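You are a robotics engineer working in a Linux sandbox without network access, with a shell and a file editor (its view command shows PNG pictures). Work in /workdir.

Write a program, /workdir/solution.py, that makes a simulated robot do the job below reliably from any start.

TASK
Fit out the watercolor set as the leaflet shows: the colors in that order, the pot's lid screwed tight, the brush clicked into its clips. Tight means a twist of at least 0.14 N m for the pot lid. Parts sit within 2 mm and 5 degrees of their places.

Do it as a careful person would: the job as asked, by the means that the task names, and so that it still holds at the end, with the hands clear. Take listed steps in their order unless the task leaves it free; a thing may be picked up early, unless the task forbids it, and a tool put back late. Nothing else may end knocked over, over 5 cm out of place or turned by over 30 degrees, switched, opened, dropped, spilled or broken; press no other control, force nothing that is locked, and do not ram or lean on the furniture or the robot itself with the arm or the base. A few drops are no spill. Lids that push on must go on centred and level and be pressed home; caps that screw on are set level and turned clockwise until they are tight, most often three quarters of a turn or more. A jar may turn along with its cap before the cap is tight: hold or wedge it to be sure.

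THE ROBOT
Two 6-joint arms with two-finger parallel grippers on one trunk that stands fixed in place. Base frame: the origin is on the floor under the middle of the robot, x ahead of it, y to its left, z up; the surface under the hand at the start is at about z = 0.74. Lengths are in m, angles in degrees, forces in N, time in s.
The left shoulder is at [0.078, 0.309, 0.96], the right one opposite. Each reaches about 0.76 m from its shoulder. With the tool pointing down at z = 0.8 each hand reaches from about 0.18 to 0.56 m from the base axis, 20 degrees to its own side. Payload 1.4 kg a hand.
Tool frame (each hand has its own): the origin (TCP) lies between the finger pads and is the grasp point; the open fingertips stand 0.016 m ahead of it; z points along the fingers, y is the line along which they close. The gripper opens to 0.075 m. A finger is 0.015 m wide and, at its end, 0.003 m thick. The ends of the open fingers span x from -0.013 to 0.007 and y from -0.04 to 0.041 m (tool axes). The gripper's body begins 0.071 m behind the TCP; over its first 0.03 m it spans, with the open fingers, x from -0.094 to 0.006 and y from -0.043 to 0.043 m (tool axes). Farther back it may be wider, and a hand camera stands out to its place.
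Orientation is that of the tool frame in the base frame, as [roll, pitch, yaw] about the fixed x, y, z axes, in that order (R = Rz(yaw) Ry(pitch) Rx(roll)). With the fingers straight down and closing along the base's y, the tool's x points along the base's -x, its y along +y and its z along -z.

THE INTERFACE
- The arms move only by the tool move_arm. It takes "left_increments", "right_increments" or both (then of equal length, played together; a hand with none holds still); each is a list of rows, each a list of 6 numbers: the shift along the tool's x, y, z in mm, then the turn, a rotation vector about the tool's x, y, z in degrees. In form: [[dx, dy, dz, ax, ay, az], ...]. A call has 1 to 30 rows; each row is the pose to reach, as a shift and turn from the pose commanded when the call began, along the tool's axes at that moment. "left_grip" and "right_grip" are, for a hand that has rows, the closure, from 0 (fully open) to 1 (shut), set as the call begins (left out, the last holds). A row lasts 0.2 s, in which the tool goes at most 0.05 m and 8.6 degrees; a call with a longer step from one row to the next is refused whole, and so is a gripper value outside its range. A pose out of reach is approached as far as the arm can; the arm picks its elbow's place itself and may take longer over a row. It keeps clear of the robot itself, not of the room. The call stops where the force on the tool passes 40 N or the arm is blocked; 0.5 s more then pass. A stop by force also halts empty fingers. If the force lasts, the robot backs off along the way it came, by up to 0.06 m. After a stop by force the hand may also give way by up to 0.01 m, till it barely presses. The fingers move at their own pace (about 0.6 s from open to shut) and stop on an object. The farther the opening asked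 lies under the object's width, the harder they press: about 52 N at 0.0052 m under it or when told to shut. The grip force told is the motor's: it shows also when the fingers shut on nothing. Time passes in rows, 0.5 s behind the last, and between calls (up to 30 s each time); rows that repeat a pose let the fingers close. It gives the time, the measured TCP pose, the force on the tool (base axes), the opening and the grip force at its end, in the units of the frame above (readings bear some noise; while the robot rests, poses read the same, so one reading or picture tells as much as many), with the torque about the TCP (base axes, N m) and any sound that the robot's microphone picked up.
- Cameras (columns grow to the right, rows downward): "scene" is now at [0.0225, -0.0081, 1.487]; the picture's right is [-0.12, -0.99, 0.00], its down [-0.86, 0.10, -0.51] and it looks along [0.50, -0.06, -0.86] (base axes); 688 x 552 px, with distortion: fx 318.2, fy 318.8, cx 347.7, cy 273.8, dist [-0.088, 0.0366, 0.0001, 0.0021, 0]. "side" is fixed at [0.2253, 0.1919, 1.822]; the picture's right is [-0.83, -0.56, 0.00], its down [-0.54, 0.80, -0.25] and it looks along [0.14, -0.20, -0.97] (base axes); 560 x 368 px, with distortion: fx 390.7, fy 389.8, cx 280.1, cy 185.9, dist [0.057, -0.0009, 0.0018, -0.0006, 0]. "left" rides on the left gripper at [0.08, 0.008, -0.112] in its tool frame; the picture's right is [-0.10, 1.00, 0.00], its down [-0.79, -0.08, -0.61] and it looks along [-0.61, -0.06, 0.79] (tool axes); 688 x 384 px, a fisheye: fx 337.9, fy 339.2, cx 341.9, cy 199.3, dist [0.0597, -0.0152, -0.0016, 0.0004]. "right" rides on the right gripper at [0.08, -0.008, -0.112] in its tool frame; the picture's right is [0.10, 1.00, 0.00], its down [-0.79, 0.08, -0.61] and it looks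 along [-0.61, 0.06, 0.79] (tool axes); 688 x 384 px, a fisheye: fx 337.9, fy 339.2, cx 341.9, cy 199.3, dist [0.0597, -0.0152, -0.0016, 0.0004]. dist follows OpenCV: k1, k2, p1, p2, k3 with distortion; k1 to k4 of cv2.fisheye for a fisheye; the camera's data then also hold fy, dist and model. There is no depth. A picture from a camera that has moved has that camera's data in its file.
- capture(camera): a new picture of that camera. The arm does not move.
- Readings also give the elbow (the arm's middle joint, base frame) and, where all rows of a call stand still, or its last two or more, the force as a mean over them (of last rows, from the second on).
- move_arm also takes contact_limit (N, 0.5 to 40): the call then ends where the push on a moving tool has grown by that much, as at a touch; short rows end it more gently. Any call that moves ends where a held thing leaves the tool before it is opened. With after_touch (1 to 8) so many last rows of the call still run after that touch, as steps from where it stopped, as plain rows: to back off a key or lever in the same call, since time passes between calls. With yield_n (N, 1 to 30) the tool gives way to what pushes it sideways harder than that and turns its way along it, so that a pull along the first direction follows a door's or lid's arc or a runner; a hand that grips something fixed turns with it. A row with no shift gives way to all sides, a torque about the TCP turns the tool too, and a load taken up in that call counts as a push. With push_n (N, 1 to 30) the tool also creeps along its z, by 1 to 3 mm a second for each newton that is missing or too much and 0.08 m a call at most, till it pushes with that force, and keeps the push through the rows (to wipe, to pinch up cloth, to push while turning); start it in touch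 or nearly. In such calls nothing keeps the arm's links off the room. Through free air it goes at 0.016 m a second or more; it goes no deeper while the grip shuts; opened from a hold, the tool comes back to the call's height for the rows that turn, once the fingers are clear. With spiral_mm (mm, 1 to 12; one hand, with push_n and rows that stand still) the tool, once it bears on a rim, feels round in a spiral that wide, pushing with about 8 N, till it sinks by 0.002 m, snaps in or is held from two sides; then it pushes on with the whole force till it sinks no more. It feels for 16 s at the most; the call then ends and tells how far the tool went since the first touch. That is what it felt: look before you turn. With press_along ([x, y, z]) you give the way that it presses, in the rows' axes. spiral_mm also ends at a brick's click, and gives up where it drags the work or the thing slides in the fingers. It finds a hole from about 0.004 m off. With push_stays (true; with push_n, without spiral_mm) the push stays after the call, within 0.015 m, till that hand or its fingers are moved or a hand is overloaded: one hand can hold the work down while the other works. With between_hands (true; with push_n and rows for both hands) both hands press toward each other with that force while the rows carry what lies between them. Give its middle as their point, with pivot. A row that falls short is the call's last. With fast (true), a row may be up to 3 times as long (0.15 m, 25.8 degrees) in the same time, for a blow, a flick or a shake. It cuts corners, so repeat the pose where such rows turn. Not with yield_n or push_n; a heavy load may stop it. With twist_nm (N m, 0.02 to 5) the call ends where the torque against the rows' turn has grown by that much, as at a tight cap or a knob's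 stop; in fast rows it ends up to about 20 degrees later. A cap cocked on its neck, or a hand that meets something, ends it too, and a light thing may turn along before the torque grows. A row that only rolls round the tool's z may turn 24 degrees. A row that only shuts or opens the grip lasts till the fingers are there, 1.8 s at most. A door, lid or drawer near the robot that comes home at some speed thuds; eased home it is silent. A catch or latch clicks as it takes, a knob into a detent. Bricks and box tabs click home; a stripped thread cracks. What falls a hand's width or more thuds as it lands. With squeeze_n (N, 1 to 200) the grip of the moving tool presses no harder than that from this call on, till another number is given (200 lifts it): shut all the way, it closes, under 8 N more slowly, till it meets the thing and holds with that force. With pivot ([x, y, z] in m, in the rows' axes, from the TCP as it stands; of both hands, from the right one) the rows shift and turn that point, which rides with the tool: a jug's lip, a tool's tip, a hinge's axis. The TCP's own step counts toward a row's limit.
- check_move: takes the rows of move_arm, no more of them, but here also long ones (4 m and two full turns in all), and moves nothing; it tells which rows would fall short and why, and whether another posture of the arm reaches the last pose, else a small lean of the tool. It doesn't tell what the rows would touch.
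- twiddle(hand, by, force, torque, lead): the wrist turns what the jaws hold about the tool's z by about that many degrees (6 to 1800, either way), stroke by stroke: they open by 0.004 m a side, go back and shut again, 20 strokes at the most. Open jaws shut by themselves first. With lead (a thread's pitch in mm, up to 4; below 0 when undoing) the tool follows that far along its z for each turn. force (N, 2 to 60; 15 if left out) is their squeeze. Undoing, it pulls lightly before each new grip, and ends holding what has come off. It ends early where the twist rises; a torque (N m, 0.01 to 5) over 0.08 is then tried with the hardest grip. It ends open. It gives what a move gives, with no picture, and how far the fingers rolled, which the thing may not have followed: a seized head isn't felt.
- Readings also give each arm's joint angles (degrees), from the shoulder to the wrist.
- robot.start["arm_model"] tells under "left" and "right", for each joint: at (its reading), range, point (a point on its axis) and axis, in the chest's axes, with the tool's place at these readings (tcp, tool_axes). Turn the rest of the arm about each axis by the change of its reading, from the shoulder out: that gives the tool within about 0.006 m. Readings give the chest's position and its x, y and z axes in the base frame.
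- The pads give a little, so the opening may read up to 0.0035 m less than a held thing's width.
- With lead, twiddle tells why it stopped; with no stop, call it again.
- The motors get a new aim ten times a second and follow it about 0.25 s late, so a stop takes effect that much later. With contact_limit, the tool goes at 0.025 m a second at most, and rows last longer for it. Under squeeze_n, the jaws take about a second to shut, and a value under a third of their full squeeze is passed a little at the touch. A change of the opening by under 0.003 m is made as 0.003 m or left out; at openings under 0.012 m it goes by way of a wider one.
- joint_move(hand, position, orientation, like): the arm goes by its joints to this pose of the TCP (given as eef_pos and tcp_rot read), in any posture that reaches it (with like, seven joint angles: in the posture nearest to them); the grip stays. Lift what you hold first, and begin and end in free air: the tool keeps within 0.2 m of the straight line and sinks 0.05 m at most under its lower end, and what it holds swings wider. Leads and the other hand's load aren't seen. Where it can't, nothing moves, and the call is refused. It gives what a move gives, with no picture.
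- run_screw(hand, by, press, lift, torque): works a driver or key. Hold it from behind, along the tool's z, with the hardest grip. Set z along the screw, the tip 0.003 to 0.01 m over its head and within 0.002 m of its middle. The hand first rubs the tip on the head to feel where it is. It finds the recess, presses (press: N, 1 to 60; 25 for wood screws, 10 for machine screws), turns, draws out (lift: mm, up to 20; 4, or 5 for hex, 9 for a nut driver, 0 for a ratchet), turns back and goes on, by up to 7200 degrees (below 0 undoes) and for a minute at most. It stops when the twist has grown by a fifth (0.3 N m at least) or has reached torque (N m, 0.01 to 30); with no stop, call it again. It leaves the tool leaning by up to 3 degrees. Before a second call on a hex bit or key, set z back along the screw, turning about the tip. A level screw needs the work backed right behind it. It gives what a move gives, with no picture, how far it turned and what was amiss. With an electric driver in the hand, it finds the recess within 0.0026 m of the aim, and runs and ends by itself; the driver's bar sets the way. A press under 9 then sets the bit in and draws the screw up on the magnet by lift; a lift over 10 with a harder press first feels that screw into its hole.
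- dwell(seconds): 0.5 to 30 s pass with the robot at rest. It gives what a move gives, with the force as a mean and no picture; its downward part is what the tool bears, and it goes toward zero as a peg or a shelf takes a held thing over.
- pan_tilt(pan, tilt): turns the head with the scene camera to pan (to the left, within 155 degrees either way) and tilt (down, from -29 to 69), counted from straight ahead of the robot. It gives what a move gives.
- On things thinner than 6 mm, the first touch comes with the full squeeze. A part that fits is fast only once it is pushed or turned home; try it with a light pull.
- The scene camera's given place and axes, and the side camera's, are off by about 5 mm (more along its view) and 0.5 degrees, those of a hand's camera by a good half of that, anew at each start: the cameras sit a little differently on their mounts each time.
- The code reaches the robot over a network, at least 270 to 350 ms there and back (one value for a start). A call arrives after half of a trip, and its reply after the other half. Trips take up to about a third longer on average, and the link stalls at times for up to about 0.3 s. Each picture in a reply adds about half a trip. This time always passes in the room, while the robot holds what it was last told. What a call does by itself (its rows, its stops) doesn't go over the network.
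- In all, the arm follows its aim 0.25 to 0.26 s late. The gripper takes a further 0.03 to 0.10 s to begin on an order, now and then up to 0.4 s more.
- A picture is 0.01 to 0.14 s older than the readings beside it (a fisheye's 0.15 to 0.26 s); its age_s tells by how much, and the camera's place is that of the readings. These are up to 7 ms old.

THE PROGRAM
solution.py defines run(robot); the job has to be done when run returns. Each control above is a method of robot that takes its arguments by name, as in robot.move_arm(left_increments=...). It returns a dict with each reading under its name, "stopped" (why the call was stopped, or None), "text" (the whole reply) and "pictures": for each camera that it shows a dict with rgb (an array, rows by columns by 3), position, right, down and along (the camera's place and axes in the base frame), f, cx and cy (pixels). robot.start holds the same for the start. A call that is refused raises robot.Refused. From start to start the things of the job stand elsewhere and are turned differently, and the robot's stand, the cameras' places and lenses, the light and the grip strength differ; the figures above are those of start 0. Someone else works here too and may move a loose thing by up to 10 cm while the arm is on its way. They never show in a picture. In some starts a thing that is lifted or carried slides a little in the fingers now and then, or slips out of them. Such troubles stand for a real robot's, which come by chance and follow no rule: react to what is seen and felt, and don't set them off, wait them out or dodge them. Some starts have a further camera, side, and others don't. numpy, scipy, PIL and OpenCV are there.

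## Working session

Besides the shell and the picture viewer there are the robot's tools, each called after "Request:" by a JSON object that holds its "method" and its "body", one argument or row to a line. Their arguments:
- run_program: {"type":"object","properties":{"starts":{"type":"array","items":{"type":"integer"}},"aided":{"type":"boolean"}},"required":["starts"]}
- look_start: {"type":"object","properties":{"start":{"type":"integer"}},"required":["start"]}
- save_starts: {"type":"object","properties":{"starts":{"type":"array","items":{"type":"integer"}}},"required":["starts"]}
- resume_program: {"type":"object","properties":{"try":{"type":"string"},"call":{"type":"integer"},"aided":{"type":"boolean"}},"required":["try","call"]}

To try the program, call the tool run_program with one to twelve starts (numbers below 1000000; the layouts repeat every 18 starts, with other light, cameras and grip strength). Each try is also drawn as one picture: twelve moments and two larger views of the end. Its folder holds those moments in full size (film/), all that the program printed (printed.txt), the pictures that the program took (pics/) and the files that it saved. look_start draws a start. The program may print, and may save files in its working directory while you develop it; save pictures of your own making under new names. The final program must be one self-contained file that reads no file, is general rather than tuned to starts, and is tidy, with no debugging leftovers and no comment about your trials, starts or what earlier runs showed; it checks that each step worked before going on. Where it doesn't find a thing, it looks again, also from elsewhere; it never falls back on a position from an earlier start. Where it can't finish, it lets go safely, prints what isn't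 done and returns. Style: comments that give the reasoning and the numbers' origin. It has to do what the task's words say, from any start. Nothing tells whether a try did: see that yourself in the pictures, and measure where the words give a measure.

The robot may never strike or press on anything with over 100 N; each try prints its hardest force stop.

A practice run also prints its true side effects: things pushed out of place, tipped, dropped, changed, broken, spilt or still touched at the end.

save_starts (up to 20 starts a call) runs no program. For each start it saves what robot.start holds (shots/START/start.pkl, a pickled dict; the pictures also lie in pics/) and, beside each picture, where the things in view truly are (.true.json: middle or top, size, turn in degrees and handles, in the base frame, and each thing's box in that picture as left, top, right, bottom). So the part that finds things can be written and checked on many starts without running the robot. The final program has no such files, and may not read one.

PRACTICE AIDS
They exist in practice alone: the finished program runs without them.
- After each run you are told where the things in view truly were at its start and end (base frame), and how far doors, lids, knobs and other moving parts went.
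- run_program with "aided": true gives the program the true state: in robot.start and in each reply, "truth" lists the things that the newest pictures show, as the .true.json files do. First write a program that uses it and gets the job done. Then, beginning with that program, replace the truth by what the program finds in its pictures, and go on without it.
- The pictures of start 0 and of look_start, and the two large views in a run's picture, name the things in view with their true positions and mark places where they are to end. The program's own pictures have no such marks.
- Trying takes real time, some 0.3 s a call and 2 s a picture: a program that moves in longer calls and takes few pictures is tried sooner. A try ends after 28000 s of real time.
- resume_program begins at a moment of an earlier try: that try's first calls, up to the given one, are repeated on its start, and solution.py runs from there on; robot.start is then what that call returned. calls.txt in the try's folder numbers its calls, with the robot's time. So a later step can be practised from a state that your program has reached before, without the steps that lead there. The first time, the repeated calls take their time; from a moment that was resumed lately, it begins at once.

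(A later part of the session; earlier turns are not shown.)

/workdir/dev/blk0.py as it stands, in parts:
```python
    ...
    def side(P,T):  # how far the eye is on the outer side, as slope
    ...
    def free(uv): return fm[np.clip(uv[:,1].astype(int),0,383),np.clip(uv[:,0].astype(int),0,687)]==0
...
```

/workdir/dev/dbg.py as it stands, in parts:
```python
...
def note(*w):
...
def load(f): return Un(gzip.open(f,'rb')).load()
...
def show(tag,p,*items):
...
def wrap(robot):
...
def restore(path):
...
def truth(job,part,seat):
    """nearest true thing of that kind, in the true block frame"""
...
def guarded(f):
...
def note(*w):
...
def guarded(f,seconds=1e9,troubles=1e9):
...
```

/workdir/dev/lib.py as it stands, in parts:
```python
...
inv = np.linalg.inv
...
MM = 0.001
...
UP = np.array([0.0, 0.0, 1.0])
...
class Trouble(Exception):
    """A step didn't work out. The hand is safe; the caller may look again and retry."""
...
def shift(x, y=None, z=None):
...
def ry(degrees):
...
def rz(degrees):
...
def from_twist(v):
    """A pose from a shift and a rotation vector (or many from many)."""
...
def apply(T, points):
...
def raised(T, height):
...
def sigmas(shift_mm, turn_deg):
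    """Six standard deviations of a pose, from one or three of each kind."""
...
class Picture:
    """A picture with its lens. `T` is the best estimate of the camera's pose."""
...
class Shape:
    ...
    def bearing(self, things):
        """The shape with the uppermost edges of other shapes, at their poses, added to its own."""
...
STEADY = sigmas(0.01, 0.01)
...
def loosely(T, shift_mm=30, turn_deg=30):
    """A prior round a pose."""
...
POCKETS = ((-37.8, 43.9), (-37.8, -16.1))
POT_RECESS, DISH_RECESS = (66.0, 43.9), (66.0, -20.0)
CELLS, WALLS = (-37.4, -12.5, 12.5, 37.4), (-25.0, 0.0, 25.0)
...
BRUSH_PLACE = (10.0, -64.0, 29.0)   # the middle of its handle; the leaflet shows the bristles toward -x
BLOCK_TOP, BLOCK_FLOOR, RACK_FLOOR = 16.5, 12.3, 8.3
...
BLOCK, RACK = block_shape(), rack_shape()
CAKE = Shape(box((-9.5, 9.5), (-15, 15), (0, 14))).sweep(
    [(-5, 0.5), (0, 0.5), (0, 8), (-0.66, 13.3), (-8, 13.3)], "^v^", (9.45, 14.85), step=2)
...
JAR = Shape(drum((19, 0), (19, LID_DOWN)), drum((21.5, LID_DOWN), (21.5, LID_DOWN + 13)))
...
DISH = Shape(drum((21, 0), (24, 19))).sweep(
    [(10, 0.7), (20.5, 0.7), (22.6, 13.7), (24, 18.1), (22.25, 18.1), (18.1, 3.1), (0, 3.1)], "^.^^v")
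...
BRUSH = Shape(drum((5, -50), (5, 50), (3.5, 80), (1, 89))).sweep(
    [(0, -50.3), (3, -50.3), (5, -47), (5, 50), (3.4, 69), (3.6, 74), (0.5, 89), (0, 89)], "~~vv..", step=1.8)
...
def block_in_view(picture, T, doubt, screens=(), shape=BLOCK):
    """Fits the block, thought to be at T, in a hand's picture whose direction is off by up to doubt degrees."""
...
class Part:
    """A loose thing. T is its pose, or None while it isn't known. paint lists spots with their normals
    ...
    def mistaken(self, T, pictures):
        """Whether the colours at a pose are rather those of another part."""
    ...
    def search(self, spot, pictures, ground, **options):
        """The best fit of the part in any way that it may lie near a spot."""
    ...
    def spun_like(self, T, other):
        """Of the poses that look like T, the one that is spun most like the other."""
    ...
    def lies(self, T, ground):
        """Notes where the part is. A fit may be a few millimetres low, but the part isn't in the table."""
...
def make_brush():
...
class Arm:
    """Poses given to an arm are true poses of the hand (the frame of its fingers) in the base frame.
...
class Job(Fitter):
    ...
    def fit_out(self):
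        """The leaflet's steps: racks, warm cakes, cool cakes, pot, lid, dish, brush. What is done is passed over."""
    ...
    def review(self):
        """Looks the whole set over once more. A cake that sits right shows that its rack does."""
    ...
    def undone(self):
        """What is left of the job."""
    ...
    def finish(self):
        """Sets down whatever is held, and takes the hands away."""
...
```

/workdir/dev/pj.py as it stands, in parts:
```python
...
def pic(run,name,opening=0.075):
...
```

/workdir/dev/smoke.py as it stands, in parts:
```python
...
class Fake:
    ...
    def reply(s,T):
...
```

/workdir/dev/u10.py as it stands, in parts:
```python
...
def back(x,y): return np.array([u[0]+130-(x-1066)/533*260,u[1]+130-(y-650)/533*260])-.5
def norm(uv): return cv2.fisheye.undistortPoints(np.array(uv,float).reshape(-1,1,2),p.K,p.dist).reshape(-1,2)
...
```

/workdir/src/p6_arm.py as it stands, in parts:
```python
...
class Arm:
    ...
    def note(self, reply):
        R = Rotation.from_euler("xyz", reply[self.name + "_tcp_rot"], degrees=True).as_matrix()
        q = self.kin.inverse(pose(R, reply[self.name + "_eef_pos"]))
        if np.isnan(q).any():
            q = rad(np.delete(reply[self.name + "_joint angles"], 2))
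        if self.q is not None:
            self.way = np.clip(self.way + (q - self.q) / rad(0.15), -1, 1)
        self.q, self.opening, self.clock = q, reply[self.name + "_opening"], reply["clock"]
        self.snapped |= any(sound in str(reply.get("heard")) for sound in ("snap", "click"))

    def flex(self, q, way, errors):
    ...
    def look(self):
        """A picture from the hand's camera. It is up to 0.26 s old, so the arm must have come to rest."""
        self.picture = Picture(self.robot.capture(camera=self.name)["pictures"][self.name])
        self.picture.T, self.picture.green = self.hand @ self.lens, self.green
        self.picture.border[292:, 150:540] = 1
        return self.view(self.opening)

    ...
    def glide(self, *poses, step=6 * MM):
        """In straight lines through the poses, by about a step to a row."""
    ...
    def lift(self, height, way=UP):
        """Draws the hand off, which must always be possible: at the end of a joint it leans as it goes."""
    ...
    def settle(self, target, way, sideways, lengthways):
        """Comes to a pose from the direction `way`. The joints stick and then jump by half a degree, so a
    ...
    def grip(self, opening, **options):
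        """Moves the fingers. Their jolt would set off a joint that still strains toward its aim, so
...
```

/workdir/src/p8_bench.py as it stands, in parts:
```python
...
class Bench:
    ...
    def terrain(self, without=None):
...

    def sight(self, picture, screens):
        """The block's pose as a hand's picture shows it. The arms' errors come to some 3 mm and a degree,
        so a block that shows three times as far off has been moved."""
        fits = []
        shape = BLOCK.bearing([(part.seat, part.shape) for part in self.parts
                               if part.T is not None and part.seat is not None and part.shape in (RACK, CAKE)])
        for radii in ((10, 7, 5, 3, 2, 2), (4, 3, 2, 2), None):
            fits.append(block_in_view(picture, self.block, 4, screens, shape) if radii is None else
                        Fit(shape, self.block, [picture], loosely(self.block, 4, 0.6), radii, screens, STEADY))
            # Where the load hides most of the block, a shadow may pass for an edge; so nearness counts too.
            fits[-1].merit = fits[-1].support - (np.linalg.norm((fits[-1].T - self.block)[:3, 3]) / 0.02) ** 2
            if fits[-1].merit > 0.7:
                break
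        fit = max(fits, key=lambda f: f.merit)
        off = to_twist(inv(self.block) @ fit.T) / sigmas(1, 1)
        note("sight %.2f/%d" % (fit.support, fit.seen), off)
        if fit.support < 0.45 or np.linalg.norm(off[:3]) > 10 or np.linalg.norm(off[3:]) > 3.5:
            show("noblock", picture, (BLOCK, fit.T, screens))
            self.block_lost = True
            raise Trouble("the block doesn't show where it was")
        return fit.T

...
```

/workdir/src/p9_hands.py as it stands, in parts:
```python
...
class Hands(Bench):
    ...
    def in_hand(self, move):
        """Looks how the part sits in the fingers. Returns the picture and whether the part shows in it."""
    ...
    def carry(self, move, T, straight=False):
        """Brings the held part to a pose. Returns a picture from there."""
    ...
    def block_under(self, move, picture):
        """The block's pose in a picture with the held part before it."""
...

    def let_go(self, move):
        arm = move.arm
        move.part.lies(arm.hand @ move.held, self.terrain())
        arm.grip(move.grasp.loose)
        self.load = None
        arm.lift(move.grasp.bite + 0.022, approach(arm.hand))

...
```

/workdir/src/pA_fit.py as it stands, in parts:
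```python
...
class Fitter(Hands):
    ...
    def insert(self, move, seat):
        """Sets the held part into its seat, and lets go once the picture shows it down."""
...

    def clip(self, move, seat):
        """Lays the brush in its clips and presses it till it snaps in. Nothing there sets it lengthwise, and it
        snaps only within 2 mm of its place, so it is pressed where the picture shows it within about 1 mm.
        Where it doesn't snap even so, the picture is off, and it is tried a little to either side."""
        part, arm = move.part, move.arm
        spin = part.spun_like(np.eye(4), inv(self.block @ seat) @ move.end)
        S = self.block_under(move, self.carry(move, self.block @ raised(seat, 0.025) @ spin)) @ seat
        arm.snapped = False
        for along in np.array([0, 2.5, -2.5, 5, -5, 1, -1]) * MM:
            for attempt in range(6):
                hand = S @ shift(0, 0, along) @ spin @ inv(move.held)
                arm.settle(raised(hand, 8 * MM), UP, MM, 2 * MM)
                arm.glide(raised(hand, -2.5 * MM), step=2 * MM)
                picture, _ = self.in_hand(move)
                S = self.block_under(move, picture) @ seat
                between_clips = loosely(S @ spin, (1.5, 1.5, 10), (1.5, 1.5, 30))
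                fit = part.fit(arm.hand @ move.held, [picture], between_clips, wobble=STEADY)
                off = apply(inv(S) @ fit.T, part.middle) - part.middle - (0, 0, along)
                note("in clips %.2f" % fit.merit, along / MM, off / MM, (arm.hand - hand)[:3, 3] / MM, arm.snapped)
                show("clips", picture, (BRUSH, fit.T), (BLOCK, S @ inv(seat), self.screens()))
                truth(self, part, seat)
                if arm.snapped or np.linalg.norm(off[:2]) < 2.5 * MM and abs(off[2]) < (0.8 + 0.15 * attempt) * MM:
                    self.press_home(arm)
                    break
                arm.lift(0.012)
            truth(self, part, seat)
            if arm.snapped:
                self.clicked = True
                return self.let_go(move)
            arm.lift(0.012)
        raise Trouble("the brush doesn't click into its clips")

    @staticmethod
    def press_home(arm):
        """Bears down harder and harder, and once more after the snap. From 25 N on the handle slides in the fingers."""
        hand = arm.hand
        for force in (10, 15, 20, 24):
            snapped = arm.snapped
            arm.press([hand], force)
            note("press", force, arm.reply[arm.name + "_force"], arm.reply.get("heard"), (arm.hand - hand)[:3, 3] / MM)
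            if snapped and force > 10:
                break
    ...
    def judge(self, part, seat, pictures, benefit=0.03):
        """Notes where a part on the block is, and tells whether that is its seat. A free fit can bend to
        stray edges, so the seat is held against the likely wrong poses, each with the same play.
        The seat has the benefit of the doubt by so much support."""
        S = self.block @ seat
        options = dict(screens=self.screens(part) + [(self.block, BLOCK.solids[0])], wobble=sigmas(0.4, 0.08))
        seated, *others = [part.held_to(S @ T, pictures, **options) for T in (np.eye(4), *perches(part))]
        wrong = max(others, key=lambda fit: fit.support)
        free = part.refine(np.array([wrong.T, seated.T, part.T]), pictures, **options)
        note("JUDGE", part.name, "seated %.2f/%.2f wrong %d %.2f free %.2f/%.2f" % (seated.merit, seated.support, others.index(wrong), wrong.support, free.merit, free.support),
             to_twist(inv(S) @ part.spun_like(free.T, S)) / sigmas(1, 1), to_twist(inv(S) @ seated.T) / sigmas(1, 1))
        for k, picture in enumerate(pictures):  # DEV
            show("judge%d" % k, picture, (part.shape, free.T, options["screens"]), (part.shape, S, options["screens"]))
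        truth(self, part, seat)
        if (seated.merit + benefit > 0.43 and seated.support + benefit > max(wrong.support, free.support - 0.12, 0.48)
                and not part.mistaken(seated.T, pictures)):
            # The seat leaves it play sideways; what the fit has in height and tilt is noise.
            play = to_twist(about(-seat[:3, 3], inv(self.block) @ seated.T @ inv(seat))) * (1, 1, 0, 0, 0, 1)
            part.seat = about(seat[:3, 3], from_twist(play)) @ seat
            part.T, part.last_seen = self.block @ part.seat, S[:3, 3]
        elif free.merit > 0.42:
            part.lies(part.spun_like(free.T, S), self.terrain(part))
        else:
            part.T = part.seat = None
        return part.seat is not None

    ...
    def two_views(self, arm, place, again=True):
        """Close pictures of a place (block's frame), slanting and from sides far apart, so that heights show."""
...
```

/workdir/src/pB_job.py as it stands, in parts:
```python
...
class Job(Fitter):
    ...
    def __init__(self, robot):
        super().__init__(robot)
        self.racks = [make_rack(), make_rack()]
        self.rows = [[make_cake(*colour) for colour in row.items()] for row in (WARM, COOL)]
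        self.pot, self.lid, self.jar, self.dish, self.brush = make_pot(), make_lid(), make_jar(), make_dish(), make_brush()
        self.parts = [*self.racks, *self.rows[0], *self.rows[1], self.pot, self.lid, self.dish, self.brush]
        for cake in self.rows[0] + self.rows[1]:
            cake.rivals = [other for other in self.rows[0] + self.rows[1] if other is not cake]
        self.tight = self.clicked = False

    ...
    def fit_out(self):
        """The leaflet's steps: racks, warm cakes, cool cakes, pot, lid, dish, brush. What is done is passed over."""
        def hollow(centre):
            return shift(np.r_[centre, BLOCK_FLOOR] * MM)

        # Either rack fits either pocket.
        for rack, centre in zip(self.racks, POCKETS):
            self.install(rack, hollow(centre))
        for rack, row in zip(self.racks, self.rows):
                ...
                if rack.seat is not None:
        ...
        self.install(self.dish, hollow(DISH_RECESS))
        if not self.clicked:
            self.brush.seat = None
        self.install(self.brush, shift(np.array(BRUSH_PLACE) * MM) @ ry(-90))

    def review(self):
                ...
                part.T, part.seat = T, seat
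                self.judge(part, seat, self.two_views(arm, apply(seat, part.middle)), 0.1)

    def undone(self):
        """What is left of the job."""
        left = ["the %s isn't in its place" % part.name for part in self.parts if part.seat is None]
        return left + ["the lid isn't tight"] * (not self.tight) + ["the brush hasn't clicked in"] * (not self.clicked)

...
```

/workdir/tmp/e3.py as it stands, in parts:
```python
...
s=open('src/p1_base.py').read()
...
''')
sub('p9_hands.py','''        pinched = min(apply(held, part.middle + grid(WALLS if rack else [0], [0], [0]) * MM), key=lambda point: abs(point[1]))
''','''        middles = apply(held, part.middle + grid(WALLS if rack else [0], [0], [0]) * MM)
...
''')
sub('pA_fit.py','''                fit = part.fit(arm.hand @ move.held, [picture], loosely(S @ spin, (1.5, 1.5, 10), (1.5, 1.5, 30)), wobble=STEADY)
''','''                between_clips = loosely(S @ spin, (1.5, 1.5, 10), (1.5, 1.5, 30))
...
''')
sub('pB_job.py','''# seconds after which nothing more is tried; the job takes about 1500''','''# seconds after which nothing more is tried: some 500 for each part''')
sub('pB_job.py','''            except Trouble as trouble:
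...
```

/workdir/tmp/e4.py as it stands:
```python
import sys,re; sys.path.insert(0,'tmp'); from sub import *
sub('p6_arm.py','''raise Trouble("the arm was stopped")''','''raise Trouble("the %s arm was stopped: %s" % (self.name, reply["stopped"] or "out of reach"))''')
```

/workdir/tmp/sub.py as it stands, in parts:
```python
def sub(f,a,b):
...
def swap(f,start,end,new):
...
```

```bash
cd /workdir && python - <<'E'
import glob,re
for f in sorted(glob.glob('runs/03[5-9]*/notes.txt')+glob.glob('runs/04[01]*/notes.txt')):
    L=open(f).read().split('\n'); on=False
    for l in L:
        if 'MARK' in l: on='run_down' in l
        if on and 'JUDGE lid' in l: print(f.split('/')[1][-8:],re.sub(r' +',' ',l)[:100])
E
python - <<'E'
import glob,re,collections
import numpy as np
c=collections.defaultdict(list)
for f in sorted(glob.glob('/workdir/runs/039*/notes.txt')+glob.glob('/workdir/runs/041*/notes.txt')):
    for l in open(f):
        m=re.search(r'JUDGE (.*) seated (\S+)/(\S+) wrong \d+ (\S+) free (\S+)/(\S+)',l)
        if m: c[m[1].split()[-1]].append([float(x) for x in m.groups()[1:]])
for k,v in c.items():
    v=np.array(v); print(k,len(v),'seated-free pct',np.percentile(v[:,1]-v[:,4],[1,5,25,50]).round(2))
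E
```

```text
start100 [455] JUDGE lid seated 0.76/0.81 wrong 0 0.47 free 0.76/0.81 [-0.6 0.7 -0.3 0.3 0.2 0. ] [-0.4 0.6 -
_start91 [544] JUDGE lid seated 0.78/0.83 wrong 1 0.47 free 0.77/0.84 [-1. 1.2 0.2 0.1 0.2 -0. ] [-1. 1.2 0.2
_start97 [576] JUDGE lid seated 0.75/0.82 wrong 1 0.56 free 0.74/0.79 [ 0.8 -0. 0.7 0.1 0.4 -0. ] [ 0.8 -0.1 
_start99 [638] JUDGE lid seated 0.78/0.75 wrong 1 0.54 free 0.77/0.74 [ 0.6 0.5 0.4 -0.4 -0.1 -0. ] [ 0.6 0.5
start101 [434] JUDGE lid seated 0.78/0.82 wrong 4 0.57 free 0.79/0.82 [-0.8 1. 0.6 0.5 0.3 -0. ] [-0.8 1. 0.5
start102 [497] JUDGE lid seated 0.77/0.83 wrong 2 0.49 free 0.76/0.83 [-0.5 -0.1 0.1 0.1 -0.3 -0. ] [-0.4 0.1
start103 [582] JUDGE lid seated 0.75/0.81 wrong 3 0.42 free 0.76/0.81 [-1.5 0.2 -0.1 0.5 -0.1 0. ] [-1.3 0.1 
start104 [467] JUDGE lid seated 0.78/0.78 wrong 0 0.52 free 0.75/0.73 [-0.1 0.7 0.4 0.1 0.8 -0. ] [-0.2 0.9 0
start105 [563] JUDGE lid seated 0.77/0.78 wrong 2 0.53 free 0.76/0.78 [-1.5 0.1 0.2 0.1 0.6 0. ] [-1.4 0.1 0.
start106 [584] JUDGE lid seated 0.67/0.73 wrong 7 0.53 free 0.68/0.75 [-0.3 -1.2 0.4 1.1 1. -0. ] [-0.4 -1.3 
start109 [672] JUDGE lid seated 0.75/0.78 wrong 0 0.41 free 0.73/0.74 [-0.1 0.5 -0.2 0.2 0.5 0. ] [-0.3 0.6 -
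_start92 [610] JUDGE lid seated 0.80/0.84 wrong 1 0.52 free 0.81/0.84 [ 0.3 0.6 0. 0.5 0.1 -0. ] [0.4 0.5 0.1
_start94 [554] JUDGE lid seated 0.79/0.78 wrong 4 0.60 free 0.73/0.66 [ 1.5 -0.3 0.2 -0.3 -0.3 0. ] [ 1.2 -0.
_start96 [542] JUDGE lid seated 0.72/0.81 wrong 3 0.46 free 0.71/0.80 [-0.6 -0.1 -0. 0.3 -0.3 -0. ] [-0.6 -0.
start200 [597] JUDGE lid seated 0.78/0.85 wrong 1 0.55 free 0.78/0.86 [0.4 0.5 0.2 0.2 0.3 0. ] [0.6 0.4 0.3 
start202 [460] JUDGE lid seated 0.76/0.77 wrong 6 0.72 free 0.76/0.78 [ 0.1 0.4 0.6 -0.3 -1.2 -0. ] [-0.1 0.3
start205 [607] JUDGE lid seated 0.78/0.83 wrong 3 0.50 free 0.79/0.83 [ 0.8 -0.2 0.6 0.3 0.6 0. ] [ 0.8 -0.2 
start209 [421] JUDGE lid seated 0.78/0.78 wrong 7 0.58 free 0.78/0.78 [-0.4 -0.8 0.7 -0.2 0.2 0. ] [-0.5 -0.6
start210 [534] JUDGE lid seated 0.75/0.79 wrong 3 0.43 free 0.71/0.72 [-0.5 0.7 0.2 0.2 -0.5 -0. ] [-0.4 1.1 
start212 [442] JUDGE lid seated 0.74/0.76 wrong 1 0.53 free 0.54/0.43 [-0.2 -1.2 0.4 0.4 0.7 -0. ] [-0.4 -0.8
start213 [482] JUDGE lid seated 0.78/0.77 wrong 0 0.50 free 0.79/0.79 [ 0.5 -1.3 0.7 0.4 0.8 -0. ] [ 0.5 -1.2
start214 [556] JUDGE lid seated 0.72/0.75 wrong 0 0.55 free 0.73/0.76 [ 0.3 0. 0.2 0.5 0.9 -0. ] [0.3 0.1 0.1
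start199 [663] JUDGE lid seated 0.73/0.80 wrong 0 0.48 free 0.72/0.78 [-0.2 0. 0.4 0.5 0.2 0. ] [-0.6 0.1 0.1
start204 [599] JUDGE lid seated 0.74/0.81 wrong 6 0.57 free 0.75/0.82 [-0.7 0. 0.1 0.2 -0.4 0. ] [-0.8 -0. 0.
start217 [652] JUDGE lid seated 0.75/0.81 wrong 0 0.42 free 0.72/0.74 [-0.1 -0.2 -0.1 0.3 0.3 -0. ] [-0.3 -0.
start220 [472] JUDGE lid seated 0.82/0.79 wrong 7 0.61 free 0.83/0.81 [-0.3 -0.4 0. -0.7 -0.4 -0. ] [-0.4 -0.
start222 [593] JUDGE lid seated 0.75/0.82 wrong 1 0.47 free 0.75/0.81 [ 1.4 1.5 0. 0.3 -0.1 -0. ] [ 1.3 1.3 0
start223 [611] JUDGE lid seated 0.76/0.75 wrong 0 0.50 free 0.70/0.62 [ 0.1 0.9 0.2 0.3 1. -0. ] [-0.2 1. -0.
start225 [583] JUDGE lid seated 0.79/0.79 wrong 3 0.55 free 0.77/0.76 [ 0.2 0.7 0.4 -0.4 -0.1 0. ] [ 0.4 0.9 
start228 [511] JUDGE lid seated 0.78/0.85 wrong 3 0.48 free 0.79/0.85 [-0.5 0.7 0. 0.1 -0.1 0. ] [-0.4 0.8 -0
start229 [491] JUDGE lid seated 0.69/0.77 wrong 7 0.52 free 0.62/0.65 [-0.3 -0.2 0.1 -0.1 -1. -0. ] [-0. -0.3
start232 [948] JUDGE lid seated 0.66/0.78 wrong 0 0.51 free 0.66/0.79 [ 0.6 0.5 -0.3 0.1 0.1 0. ] [ 0.6 0.5 -
rack 40 seated-free pct [-0.19 -0.13 -0.02  0.  ]
cake 420 seated-free pct [-0.15 -0.08 -0.04 -0.02]
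pot 56 seated-free pct [-0.02 -0.01  0.    0.  ]
lid 37 seated-free pct [-0.33 -0.04 -0.01  0.  ]
dish 36 seated-free pct [-0.05 -0.03 -0.01  0.  ]
brush 36 seated-free pct [-0.06 -0.04 -0.02 -0.01]
```

```bash
cd /workdir && python - <<'E'
import sys
sys.path.insert(0,'tmp')
from sub import *
swap('pA_fit.py','    def clip(self, move, seat):','    @staticmethod\n    def press_home','''    def clip(self, move, seat):
        """Lays the brush in its clips and presses it till it snaps in. It snaps only within 2 mm of its place.
        Where it doesn't although the picture shows it there, the picture is off, and it is tried to either side."""
        part, arm = move.part, move.arm
        spin = part.spun_like(np.eye(4), inv(self.block @ seat) @ move.end)
        S = self.block_under(move, self.carry(move, self.block @ raised(seat, 0.025) @ spin)) @ seat
        arm.snapped = False
        try:
            for along in np.array([0, 2.5, -2.5, 5, -5, 1, -1]) * MM:
                S = self.press_in(move, seat, S, spin, along)
                arm.snapped = arm.snapped or self.lifts_block(move, seat)
                if arm.snapped:
                    return
            raise Trouble("the brush doesn't click into its clips")
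        finally:
            # The clips hold more than the block weighs. So once they have it, it is let go whatever else goes wrong.
            if arm.snapped:
                self.let_go(move, seat)

    def press_in(self, move, seat, S, spin, along):
        """Nothing in the clips sets the brush lengthwise, so it is laid in them anew till the picture shows it
        within about 1 mm of `along` from its seat S, and pressed then. Returns the seat as it was last seen."""
        part, arm = move.part, move.arm
        for attempt in range(6):
            hand = S @ shift(0, 0, along) @ spin @ inv(move.held)
            arm.settle(raised(hand, 8 * MM), UP, MM, 2 * MM)
            arm.glide(raised(hand, -2.5 * MM), step=2 * MM)
            picture, _ = self.in_hand(move)
            S = self.block_under(move, picture) @ seat
            between_clips = loosely(S @ spin, (1.5, 1.5, 10), (1.5, 1.5, 30))
            fit = part.fit(arm.hand @ move.held, [picture], between_clips, wobble=STEADY)
            off = apply(inv(S) @ fit.T, part.middle) - part.middle - (0, 0, along)
            note("in clips %.2f" % fit.merit, along / MM, off / MM, (arm.hand - hand)[:3, 3] / MM, arm.snapped)
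            show("clips", picture, (BRUSH, fit.T), (BLOCK, S @ inv(seat), self.screens()))
            truth(self, part, seat)
            if arm.snapped or np.linalg.norm(off[:2]) < 2.5 * MM and abs(off[2]) < (0.8 + 0.15 * attempt) * MM:
                self.press_home(arm)
                break
            arm.lift(0.012)
        return S

    def lifts_block(self, move, seat):
        """Lifts the brush off its clips. Where they have caught it unheard, the block tips up with it, so that the
        picture shows no gap between the brush and its seat. Then the block is set back."""
        arm, hand = move.arm, move.arm.hand
        arm.lift(0.02)
        picture, fits = arm.look(), []
        for motion in (np.eye(4), arm.hand @ inv(hand)):
            screens = [(motion @ T, solid) for T, solid in self.screens()]
            screens += [(arm.hand @ move.held, solid) for solid in move.part.shape.solids]
            fits.append(block_in_view(picture, motion @ self.block, 4, screens, self.laden_block()))
        fit = max(fits, key=lambda f: f.support)
        gap = (arm.hand @ move.held - fit.T @ seat)[2, 3]
        note("pull", (arm.hand - hand)[2, 3] / MM, "gap %.1f" % (gap / MM), "%.2f %.2f" % (fits[0].support, fits[1].support))
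        fast = fit.support > 0.55 and gap < 5 * MM
        if fast:
            arm.glide(hand, step=2 * MM)
        return fast

''')
sub('pA_fit.py','''        if (seated.merit + benefit > 0.43 and seated.support + benefit > max(wrong.support, free.support - 0.12, 0.48)
                and not part.mistaken(seated.T, pictures)):
''','''        home = (seated.merit + benefit > 0.43 and seated.support + benefit > max(wrong.support, free.support - 0.12, 0.48)
                and not part.mistaken(seated.T, pictures))
        # The brush has snapped in, and to take it again would lift the block. So it counts unless it plainly lies aside.
        aside = free.merit > 0.55 and np.linalg.norm(apply(inv(S) @ free.T, part.middle)[:2]) > 8 * MM
        if home or part.shape is BRUSH and not aside:
''')
sub('p8_bench.py','''        fits = []
        shape = BLOCK.bearing([(part.seat, part.shape) for part in self.parts
                               if part.T is not None and part.seat is not None and part.shape in (RACK, CAKE)])
''','''        fits, shape = [], self.laden_block()
''')
sub('p8_bench.py','''    def sight(self, picture, screens):''','''    def laden_block(self):
        """The block's shape with the edges of the racks and cakes on it, which hide many of its own."""
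        return BLOCK.bearing([(part.seat, part.shape) for part in self.parts
                              if part.T is not None and part.seat is not None and part.shape in (RACK, CAKE)])

    def sight(self, picture, screens):''')
sub('p9_hands.py','''    def let_go(self, move):
        arm = move.arm
        move.part.lies(arm.hand @ move.held, self.terrain())
        arm.grip(move.grasp.loose)
        self.load = None
''','''    def let_go(self, move, seat=None):
        """Leaves the held part where it is, which is its seat if that is given."""
        arm = move.arm
        move.part.lies(arm.hand @ move.held, self.terrain())
        move.part.seat, self.load = seat, None
        arm.grip(move.grasp.loose)
''')
sub('p6_arm.py','''        self.snapped |= any(sound in str(reply.get("heard")) for sound in ("snap", "click"))
''','''        self.listen(reply)

    def listen(self, reply):
        self.snapped |= any(sound in str(reply.get("heard")) for sound in ("snap", "click"))
''')
sub('p6_arm.py','''        self.picture = Picture(self.robot.capture(camera=self.name)["pictures"][self.name])
''','''        reply = self.robot.capture(camera=self.name)
        self.listen(reply)
        self.picture = Picture(reply["pictures"][self.name])
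''')
sub('pB_job.py','self.tight = self.clicked = False','self.tight = self.reviewed = False')
sub('pB_job.py','''        if not self.clicked:
            self.brush.seat = None
''','')
sub('pB_job.py','''        # Either rack fits either pocket.
''','''        self.reviewed = False
        # Either rack fits either pocket.
''')
sub('pB_job.py','''                self.judge(part, seat, self.two_views(arm, apply(seat, part.middle)), 0.1)
''','''                self.judge(part, seat, self.two_views(arm, apply(seat, part.middle)), 0.1)
        self.reviewed = True
''')
sub('pB_job.py','''["the brush hasn't clicked in"] * (not self.clicked)''','''["the last look over the set"] * (not self.reviewed)''')
E
grep -n "clicked" src/*.py dev/smoke.py dev/dbg.py; python build.py && python dev/lint.py && cat > tmp/t3.py <<'E'
import sys; sys.path.insert(0,'/workdir/dev')
from pj import *
lib.note=lambda *w:print(*w) if w[0]=='pull' else None; lib.show=lambda *a:None; lib.truth=lambda *a:None
run='042_start305'
B=shift(.409,-.101,.74)@rz(15)@from_twist(np.array([-1,2.5,1.2,-1.2,-1.7,-.1])*sigmas(1,1))
hol=lambda c:shift(np.r_[c,BLOCK_FLOOR]*MM)
seats=[(hol(c),RACK) for c in POCKETS]+[(hol(c)@shift(x*MM,0,RACK_FLOOR*MM),CAKE) for c in POCKETS for x in CELLS]
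seat=shift(np.array(BRUSH_PLACE)*MM)@ry(-90)
al=seats+[(hol(POT_RECESS),JAR),(hol(DISH_RECESS),DISH)]
O=lambda **k:type('O',(),{})
for a,b in (('630','633'),('663','649'),('663','637'),('605','601'),('611','601')):
    pa,pb=pic(run,a+'_right',.009),pic(run,b+'_right',.009)
    j=Fitter.__new__(Fitter); j.block=B; j.parts=[]
    for T,sh in al:
        q=O()(); q.T=B@T; q.seat=T; q.shape=sh; q.centre=q.T[:3,3]; j.parts.append(q)
    arm=O()(); arm.hand=pa.T; arm.lift=lambda h:setattr(arm,'hand',pb.T); arm.look=lambda:pb; arm.glide=lambda *a,**k:None
    m=O()(); m.arm=arm; m.part=make_brush(); m.held=inv(pa.T)@B@seat
    print(a,b,j.lifts_block(m,seat))
E
OMP_NUM_THREADS=1 python tmp/t3.py; cat dev/smoke.py | head -70
```

```text
2683 lines
named once: []
attributes never read: set()
long: []
pull 11.800000000000033 gap 1.2 0.51 0.87
630 633 True
pull 9.299999999999974 gap -0.6 0.70 0.73
663 649 True
pull 8.399999999999963 gap -1.2 0.48 0.72
663 637 True
pull 26.2 gap 25.1 0.81 0.45
605 601 False
pull 25.599999999999955 gap 25.0 0.81 0.37
611 601 False
"""runs the job's code on an ideal arm with stale pictures, to shake out plain errors"""
import sys; sys.path.insert(0,'/workdir/dev')
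from dbg import *
import dbg, glob
class Fake:
    class Refused(Exception): pass
    def __init__(s): s.n=0; s.last={}; s.job=None
    def reply(s,T):
        r=dict(stopped=None,clock=1.,heard='snap' if s.n%7==0 else None)
        for a in s.job.arms:
            P=T.get(a.name,a.kin.forward(a.aim))
            r[a.name+'_eef_pos']=P[:3,3]; r[a.name+'_tcp_rot']=Rotation.from_matrix(P[:3,:3]).as_euler('xyz',degrees=True)
            r[a.name+'_opening']=s.open; r[a.name+'_force']=[0,0,0]; r[a.name+'_ft_torque']=list(-a.hand[:3,2]*s.tq)
        return r
    open=.075; tq=0; width=.02
    def move_arm(s,**k):
        s.n+=1; T={}
        for a in s.job.arms:
            if a.name+'_increments' in k:
                rows=np.array(k[a.name+'_increments']); assert len(rows)<=30
                T[a.name]=a.kin.forward(a.aim)@from_twist(rows[-1]*sigmas(1,1))
            if a.name+'_grip' in k:
                s.open=max(.075*(1-k[a.name+'_grip']),s.width)
                if s.width==.037 and s.open==.037: s.tq=.4
                else: s.tq=0
        return s.reply(T)
    def joint_move(s,hand,position,orientation): return s.reply({hand:pose(Rotation.from_euler('xyz',orientation,degrees=True).as_matrix(),position)})
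f=Fake(); R[0]=f; F[0]=sys.stdout; lib.show=lambda *a:None; lib.mark=lambda *a:None; lib.truth=lambda *a:None
for ck in sys.argv[1:]:
    job=restore(ck); f.job=job
    for a in job.arms: a.snapped=False
    def look(a):
        a.picture=copy(a.picture); a.picture.T=a.hand@a.lens; return a.view(a.opening)
    Arm.look=look
    Job.sight=lambda s,p,sc:s.block; lib.SETBACKS=Trouble
    real=Hands.inspect
    def insp(s,part,arm,hand,opening,leeway=1):
        T=part.T; seat=part.seat
        try: real(s,part,arm,hand,opening)
        except Trouble as t: print('inspect:',t)
        part.T=T; return T
    Job.inspect=insp
    rin=Hands.in_hand
    def inh(s,move):
        h=move.held; p,_=rin(s,move); move.held=h; return p,True
    Job.in_hand=inh
    rj=Fitter.judge
    def judge(s,part,seat,pictures,benefit=.03):
        rj(s,part,seat,pictures,benefit); part.T=s.block@seat; part.seat=seat; return True
    Job.judge=judge
    rt=Hands.take
    def take(s,move): f.width=move.grasp.width-MM; return rt(s,move)
    Job.take=take
    rg=Fitter.tighten
    def tighten(s,move): f.width=.037; r=rg(s,move); f.width=move.grasp.width-MM; return r
    Job.tighten=tighten
    rr=Fitter.run_down
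    def rd(s,lid,force): f.width=.042; return rr(s,lid,force)
    Job.run_down=rd
    t=time.time(); job.fit_out(); job.review(); job.finish(); print(job.undone(),time.time()-t)
```

```bash
cd /workdir && cat dev/meas.py; python dev/meas.py <<'E'
300 509 -80 9 | 465 -42 473 -101 | 428 -47 453 -43 477 -40 502 -36 436 -106 461 -103 486 -99 510 -95 | 568 -27 576 -89 508 -145
301 573 16 -90 | 557 53 618 54 | 618 92 617 67 617 42 618 16 557 91 557 66 557 41 557 16 | 618 -50 553 -49 509 26
302 448 -58 -85 | 428 -22 488 -16 | 485 21 487 -4 489 -29 492 -54 425 15 428 -9 429 -34 432 -59 | 498 -119 435 -125 383 -54
303 470 -106 -91 | 455 -68 515 -69 | 515 -31 514 -57 514 -81 514 -107 456 -30 455 -56 455 -81 454 -106 | 514 -172 449 -171 407 -95
304 500 -164 -88 | 482 -126 542 -124 | 540 -86 541 -112 542 -137 543 -162 481 -88 482 -113 483 -138 484 -163 | 547 -227 483 -230 435 -156
306 464 -128 179 | 502 -113 501 -172 | 539 -173 513 -172 489 -172 464 -172 540 -113 515 -113 490 -112 465 -113 | 398 -170 399 -105 476 -64
307 575 -112 -93 | 621 -76 560 -73 | 623 -38 622 -63 620 -88 619 -114 562 -35 560 -60 559 -86 558 -110 | 616 -180 552 -176 511 -99
308 529 -96 -90 | 512 -58 572 -58 | 572 -21 572 -46 572 -71 572 -96 512 -20 512 -45 512 -70 512 -95 | 572 -162 509 -161 465 -86
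309 546 -26 101 | 568 -60 509 -72 | 516 -109 511 -84 507 -60 502 -36 575 -97 571 -73 566 -48 561 -24 | 490 30 553 43 610 -24
E
```

```text
"""end states (mm, deg): start: block x y yaw | racks | cakes | pot dish brush -> distance from their places"""
import sys,numpy as np
C=(-37.4,-12.5,12.5,37.4)
for line in sys.stdin:
    if not line.strip(): continue
    v=np.array(line.replace('|',' ').split(),float); s=int(v[0]); b=v[1:4]; P=v[4:].reshape(-1,2)
    want=np.array([(-37.8,43.9),(-37.8,-16.1)]+[(-37.8+x,y) for y in (43.9,-16.1) for x in C]+[(66,43.9),(66,-20),(-10,-64)])
    best=None
    for yaw in b[2]+np.linspace(-.5,.5,11):      # the block's turn is told to the degree only
        c,n=np.cos(np.radians(yaw)),np.sin(np.radians(yaw)); Q=(P-b[:2])@np.array([[c,-n],[n,c]])
        if Q[0,1]<Q[1,1]: Q[[0,1]]=Q[[1,0]]
        e=np.linalg.norm(Q-want,axis=1)
        if best is None or (e**2).sum()<(best[0]**2).sum(): best=e,Q-want
    print(s,np.round(best[0],1),'brush',np.round(best[1][-1],1))
300 [0.2 1.1 0.7 1.  0.6 0.7 1.4 0.7 0.8 1.4 0.3 1.6 0.6] brush [-0.6 -0.1]
301 [1.1 0.8 1.4 0.7 0.7 1.2 0.2 0.3 0.3 0.4 1.1 1.  0. ] brush [-0.  0.]
302 [0.3 0.4 0.4 0.2 0.5 0.6 0.4 0.9 0.7 0.1 0.6 0.9 0.3] brush [-0.1 -0.3]
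303 [0.5 0.5 0.5 0.9 0.5 0.7 1.1 0.6 0.9 0.7 1.3 0.7 0.8] brush [-0.   0.8]
304 [0.4 1.  1.1 0.7 0.8 0.9 1.6 1.5 1.4 1.3 1.1 0.8 1. ] brush [-0.8 -0.6]
306 [0.6 0.4 0.7 1.  0.7 0.5 0.6 0.4 0.6 1.1 1.  1.8 0.8] brush [-0.8 -0.2]
307 [0.5 0.8 1.2 1.2 0.6 0.5 1.2 1.5 1.  1.3 0.1 1.1 0.5] brush [-0.2 -0.5]
308 [0.8 0.8 0.7 0.9 0.9 1.1 1.1 1.  1.1 1.1 1.1 1.1 0.2] brush [-0.2  0. ]
309 [1.1 0.8 1.2 1.2 1.2 1.8 0.7 0.5 0.5 1.1 1.1 0.7 0.7] brush [0.2 0.7]
```

```bash
cd /workdir && ls runs/042_start309/pics | grep scene.png | tr '\n' ' '; grep -n pan_ runs/042_start309/calls.txt | tr '\n' ' '; python - <<'E'
import cv2,numpy as np,glob,os
d='/workdir/runs/042_start309/pics/'
al=sorted([os.path.basename(f)[:-4] for f in glob.glob(d+'*.png')],key=lambda n:int(n.split('_')[0]))
sc=[i for i,n in enumerate(al) if 'scene' in n][-1]
names=al[sc-10:sc+2]
ims=[]
for n in names:
    im=cv2.imread(d+n+'.png'); im=cv2.resize(im,(430,240)); cv2.putText(im,n,(5,18),0,.6,(0,255,255),2); ims.append(im)
cv2.imwrite('/workdir/tmp/a.png',np.vstack([np.hstack(ims[i:i+3]) for i in range(0,len(ims),3)]))
E
(OMP_NUM_THREADS=1 timeout 550 python dev/smoke.py runs/023_start0/ck_0493.pkl | tail -1)
```

```text
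000_scene.png 004_scene.png 039_scene.png 086_scene.png 130_scene.png 537_scene.png 3:3 4.4 s pan_tilt 29:29 69.6 s pan_tilt 67:67 148.2 s pan_tilt 104:104 230.9 s pan_tilt 484:484 1095.4 s pan_tilt [] 15.159856796264648
```

View /workdir/tmp/a.png

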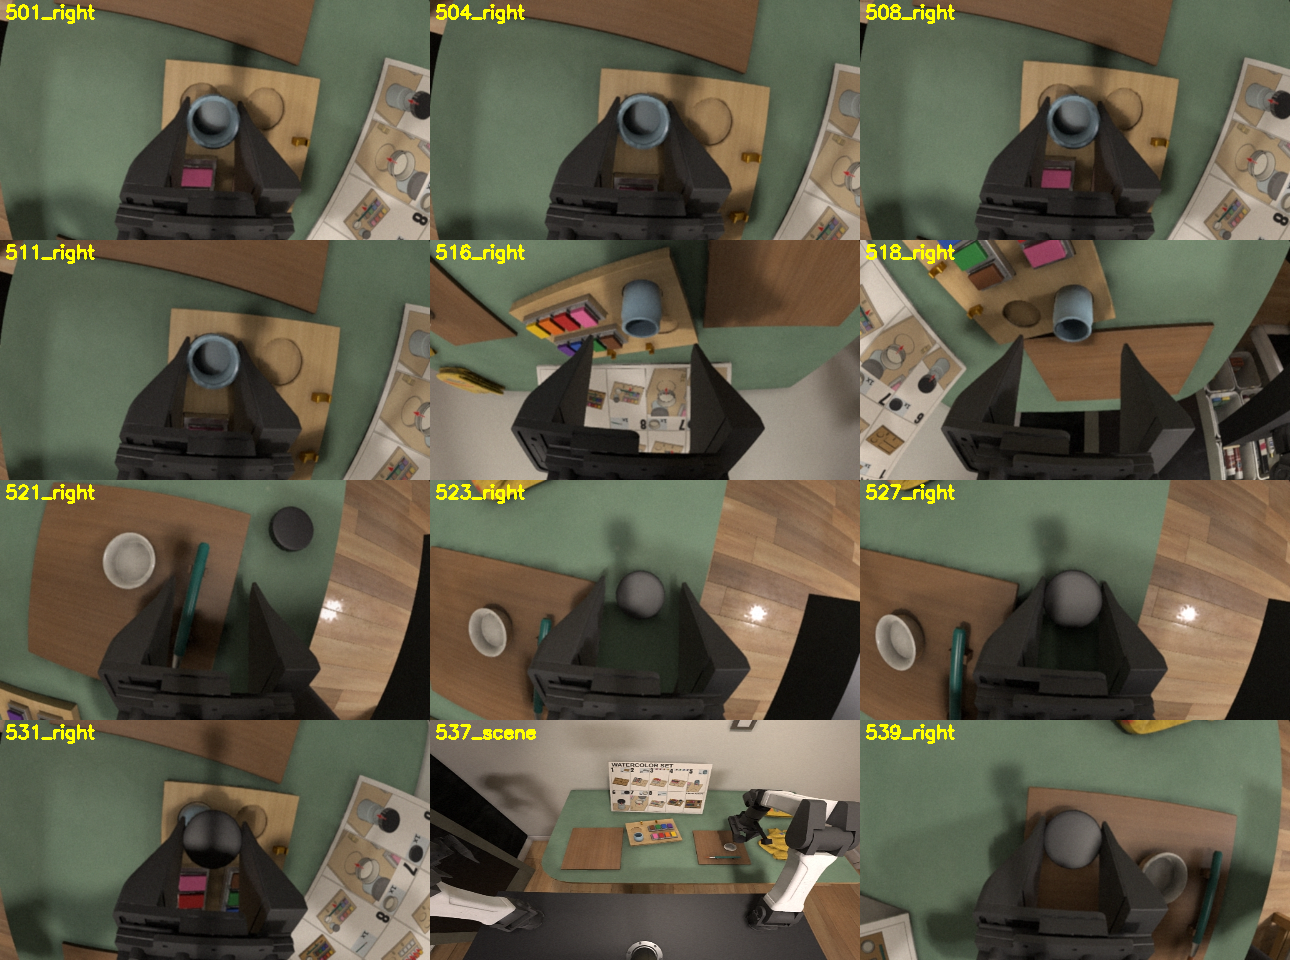

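```bash
cd /workdir && python - <<'E'
import cv2,numpy as np,glob,os
d='/workdir/runs/042_start309/pics/'
al=sorted([os.path.basename(f)[:-4] for f in glob.glob(d+'*.png')],key=lambda n:int(n.split('_')[0]))
ims=[]
for n in ['004_scene','039_scene','086_scene']:
    im=cv2.imread(d+n+'.png')[130:370,130:560].copy(); cv2.putText(im,n,(5,18),0,.6,(0,255,255),2); ims.append(im)
for n in [n for n in al if 4<int(n.split('_')[0])<39][:9]:
    im=cv2.imread(d+n+'.png'); im=cv2.resize(im,(430,240)); p=__import__('json').load(open(d+n+'.json'))['position']; cv2.putText(im,n+' z %.2f'%p[2],(5,18),0,.6,(0,255,255),2); ims.append(im)
while len(ims)%3: ims.append(0*ims[0])
cv2.imwrite('/workdir/tmp/a.png',np.vstack([np.hstack(ims[i:i+3]) for i in range(0,len(ims),3)]))
E
for r in runs/041* runs/039*; do echo $r $(grep "MARK brush" $r/notes.txt | head -1); done
```

```text
runs/041_start199 [733] MARK brush real 2339 clock 1642.8
runs/041_start204 [674] MARK brush real 2157 clock 1484.0
runs/041_start217 [864] MARK brush real 2862 clock 1932.2
runs/041_start220 [539] MARK brush real 1809 clock 1164.7
runs/041_start222 [661] MARK brush real 2271 clock 1418.8
runs/041_start223 [683] MARK brush real 2288 clock 1512.0
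runs/041_start225 [658] MARK brush real 2337 clock 1487.9
runs/041_start228 [583] MARK brush real 1902 clock 1300.6
runs/041_start229 [562] MARK brush real 1908 clock 1262.5
runs/041_start232 [1023] MARK brush real 3163 clock 2284.2
runs/039_start199
runs/039_start200 [693] MARK brush real 2001 clock 1534.8
runs/039_start202 [532] MARK brush real 1671 clock 1198.8
runs/039_start204
runs/039_start205 [681] MARK brush real 2013 clock 1504.1
runs/039_start209 [500] MARK brush real 1529 clock 1078.9
runs/039_start210 [603] MARK brush real 1737 clock 1344.7
runs/039_start212 [513] MARK brush real 1540 clock 1114.8
runs/039_start213 [570] MARK brush real 1651 clock 1265.9
runs/039_start214 [624] MARK brush real 1799 clock 1383.2
```

View /workdir/tmp/a.png

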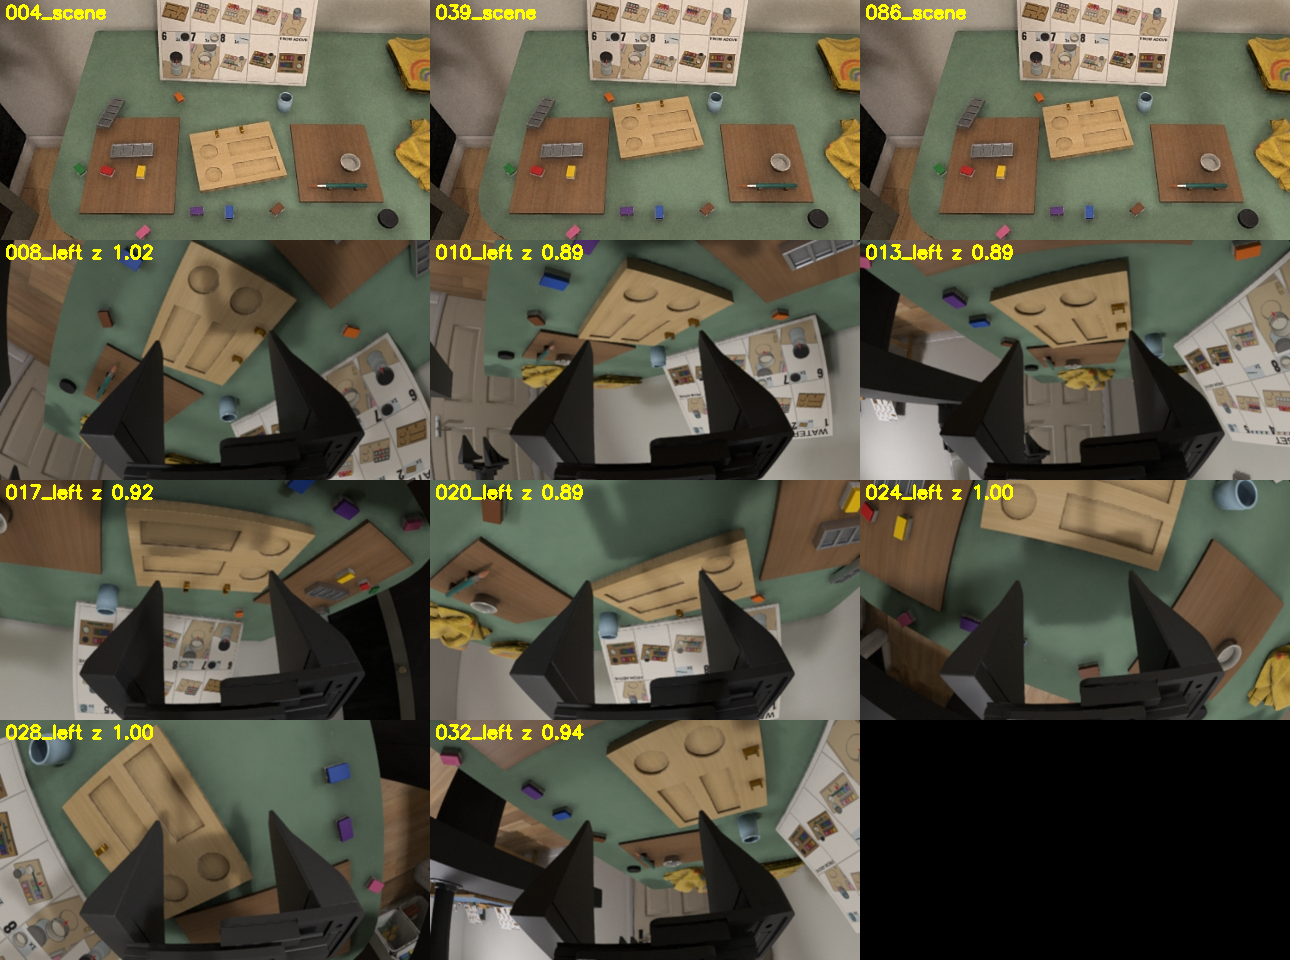

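```bash
cd /workdir && ls dev/driver* && cat dev/driver_res*.py 2>/dev/null | head -30; sed -n 25,52p dev/kin0.py; ls runs/039_start209/ck_* | tail -3; sed -n 498,503p runs/039_start209/calls.txt; wc -l runs/039_start209/calls.txt
```

```text
dev/driver_full.py
        return T,np.vstack([np.cross(A,T[:3,3]-P).T,A.T]),A,P
    def ik(s,Tg,q0):
        q=q0.copy()
        for it in range(60):
            T,J,_,_=s.fk(q,True)
            e=np.r_[Tg[:3,3]-T[:3,3],Rot.from_matrix(Tg[:3,:3]@T[:3,:3].T).as_rotvec()]
            if np.abs(e).max()<1e-6: break
            d=np.linalg.solve(J.T@J+1e-6*np.eye(6),J.T@e)
            d*=min(1,0.4/np.abs(d).max())
            q=np.clip(q+d,s.rng[:,0]+0.02,s.rng[:,1]-0.02)
        return q,np.abs(e).max()<1e-4
def rpy(R): return Rot.from_matrix(R).as_euler('xyz',degrees=True).tolist()
def Tread(r,h): return pose(Rot.from_euler('xyz',r[h+'_tcp_rot'],degrees=True).as_matrix(),r[h+'_eef_pos'])
def qread(r,h): return np.radians(np.array(r[h+'_joint angles'])[[0,1,3,4,5,6]])
class Log:
    def __init__(s,robot):
        s.r=robot; s.start=robot.start; s.Refused=robot.Refused; s.f=open('log.pkl','wb'); s.n=0
        pickle.dump(('start',{},robot.start),s.f); s.f.flush()
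    def __getattr__(s,name):
        def f(**kw):
            s.n+=1
            r=getattr(s.r,name)(**kw)
            s.last=r; s.clock=r.get("clock",getattr(s,"__dict__").get("clock")); rr=dict(r); rr['pictures']={k:{a:b for a,b in v.items() if a!='rgb'} for k,v in r['pictures'].items()}; rr['n']=s.n
            pickle.dump((name,kw,rr),s.f); s.f.flush()
            return r
        return f
def readlog(d):
    out=[]
runs/039_start209/ck_0479.pkl
runs/039_start209/ck_0500.pkl
runs/039_start209/ck_0526.pkl
498 1074.5 s capture
499 1078.9 s move_arm
500 1079.2 s capture
501 1084.0 s move_arm
502 1087.4 s move_arm
503 1087.7 s capture
538 runs/039_start209/calls.txt
```

```bash
cd /workdir && cat > dev/driver_resume.py <<'E'
import sys; sys.path.insert(0,'/workdir/dev')
from dbg import *
import lib
MODE='deaf'
def run(robot):
    wrap(robot); job=restore('/workdir/runs/039_start209/ck_0500.pkl'); job.reviewed=False
    def go():
        if MODE=='deaf':
            Arm.listen=lambda s,r: note('HEARD',r.get('heard')) if r.get('heard') else None
        if MODE=='trouble':
            real=Fitter.press_home
            def ph(arm):
                real(arm)
                if arm.snapped: job.block_lost=True; raise Trouble('made up')
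            Fitter.press_home=staticmethod(ph)
        if MODE=='doubt':
            real=Part.held_to
            def ht(s,T,p,**k):
                f=real(s,T,p,**k)
                if s.shape is BRUSH: f.support=f.merit=0.2
                return f
            Part.held_to=ht
        job.fit_out(); job.review(); job.finish(); print(job.undone())
    guarded(go,1500,5)
E
cp dev/driver_resume.py solution.py
```

```text
(no output)
```

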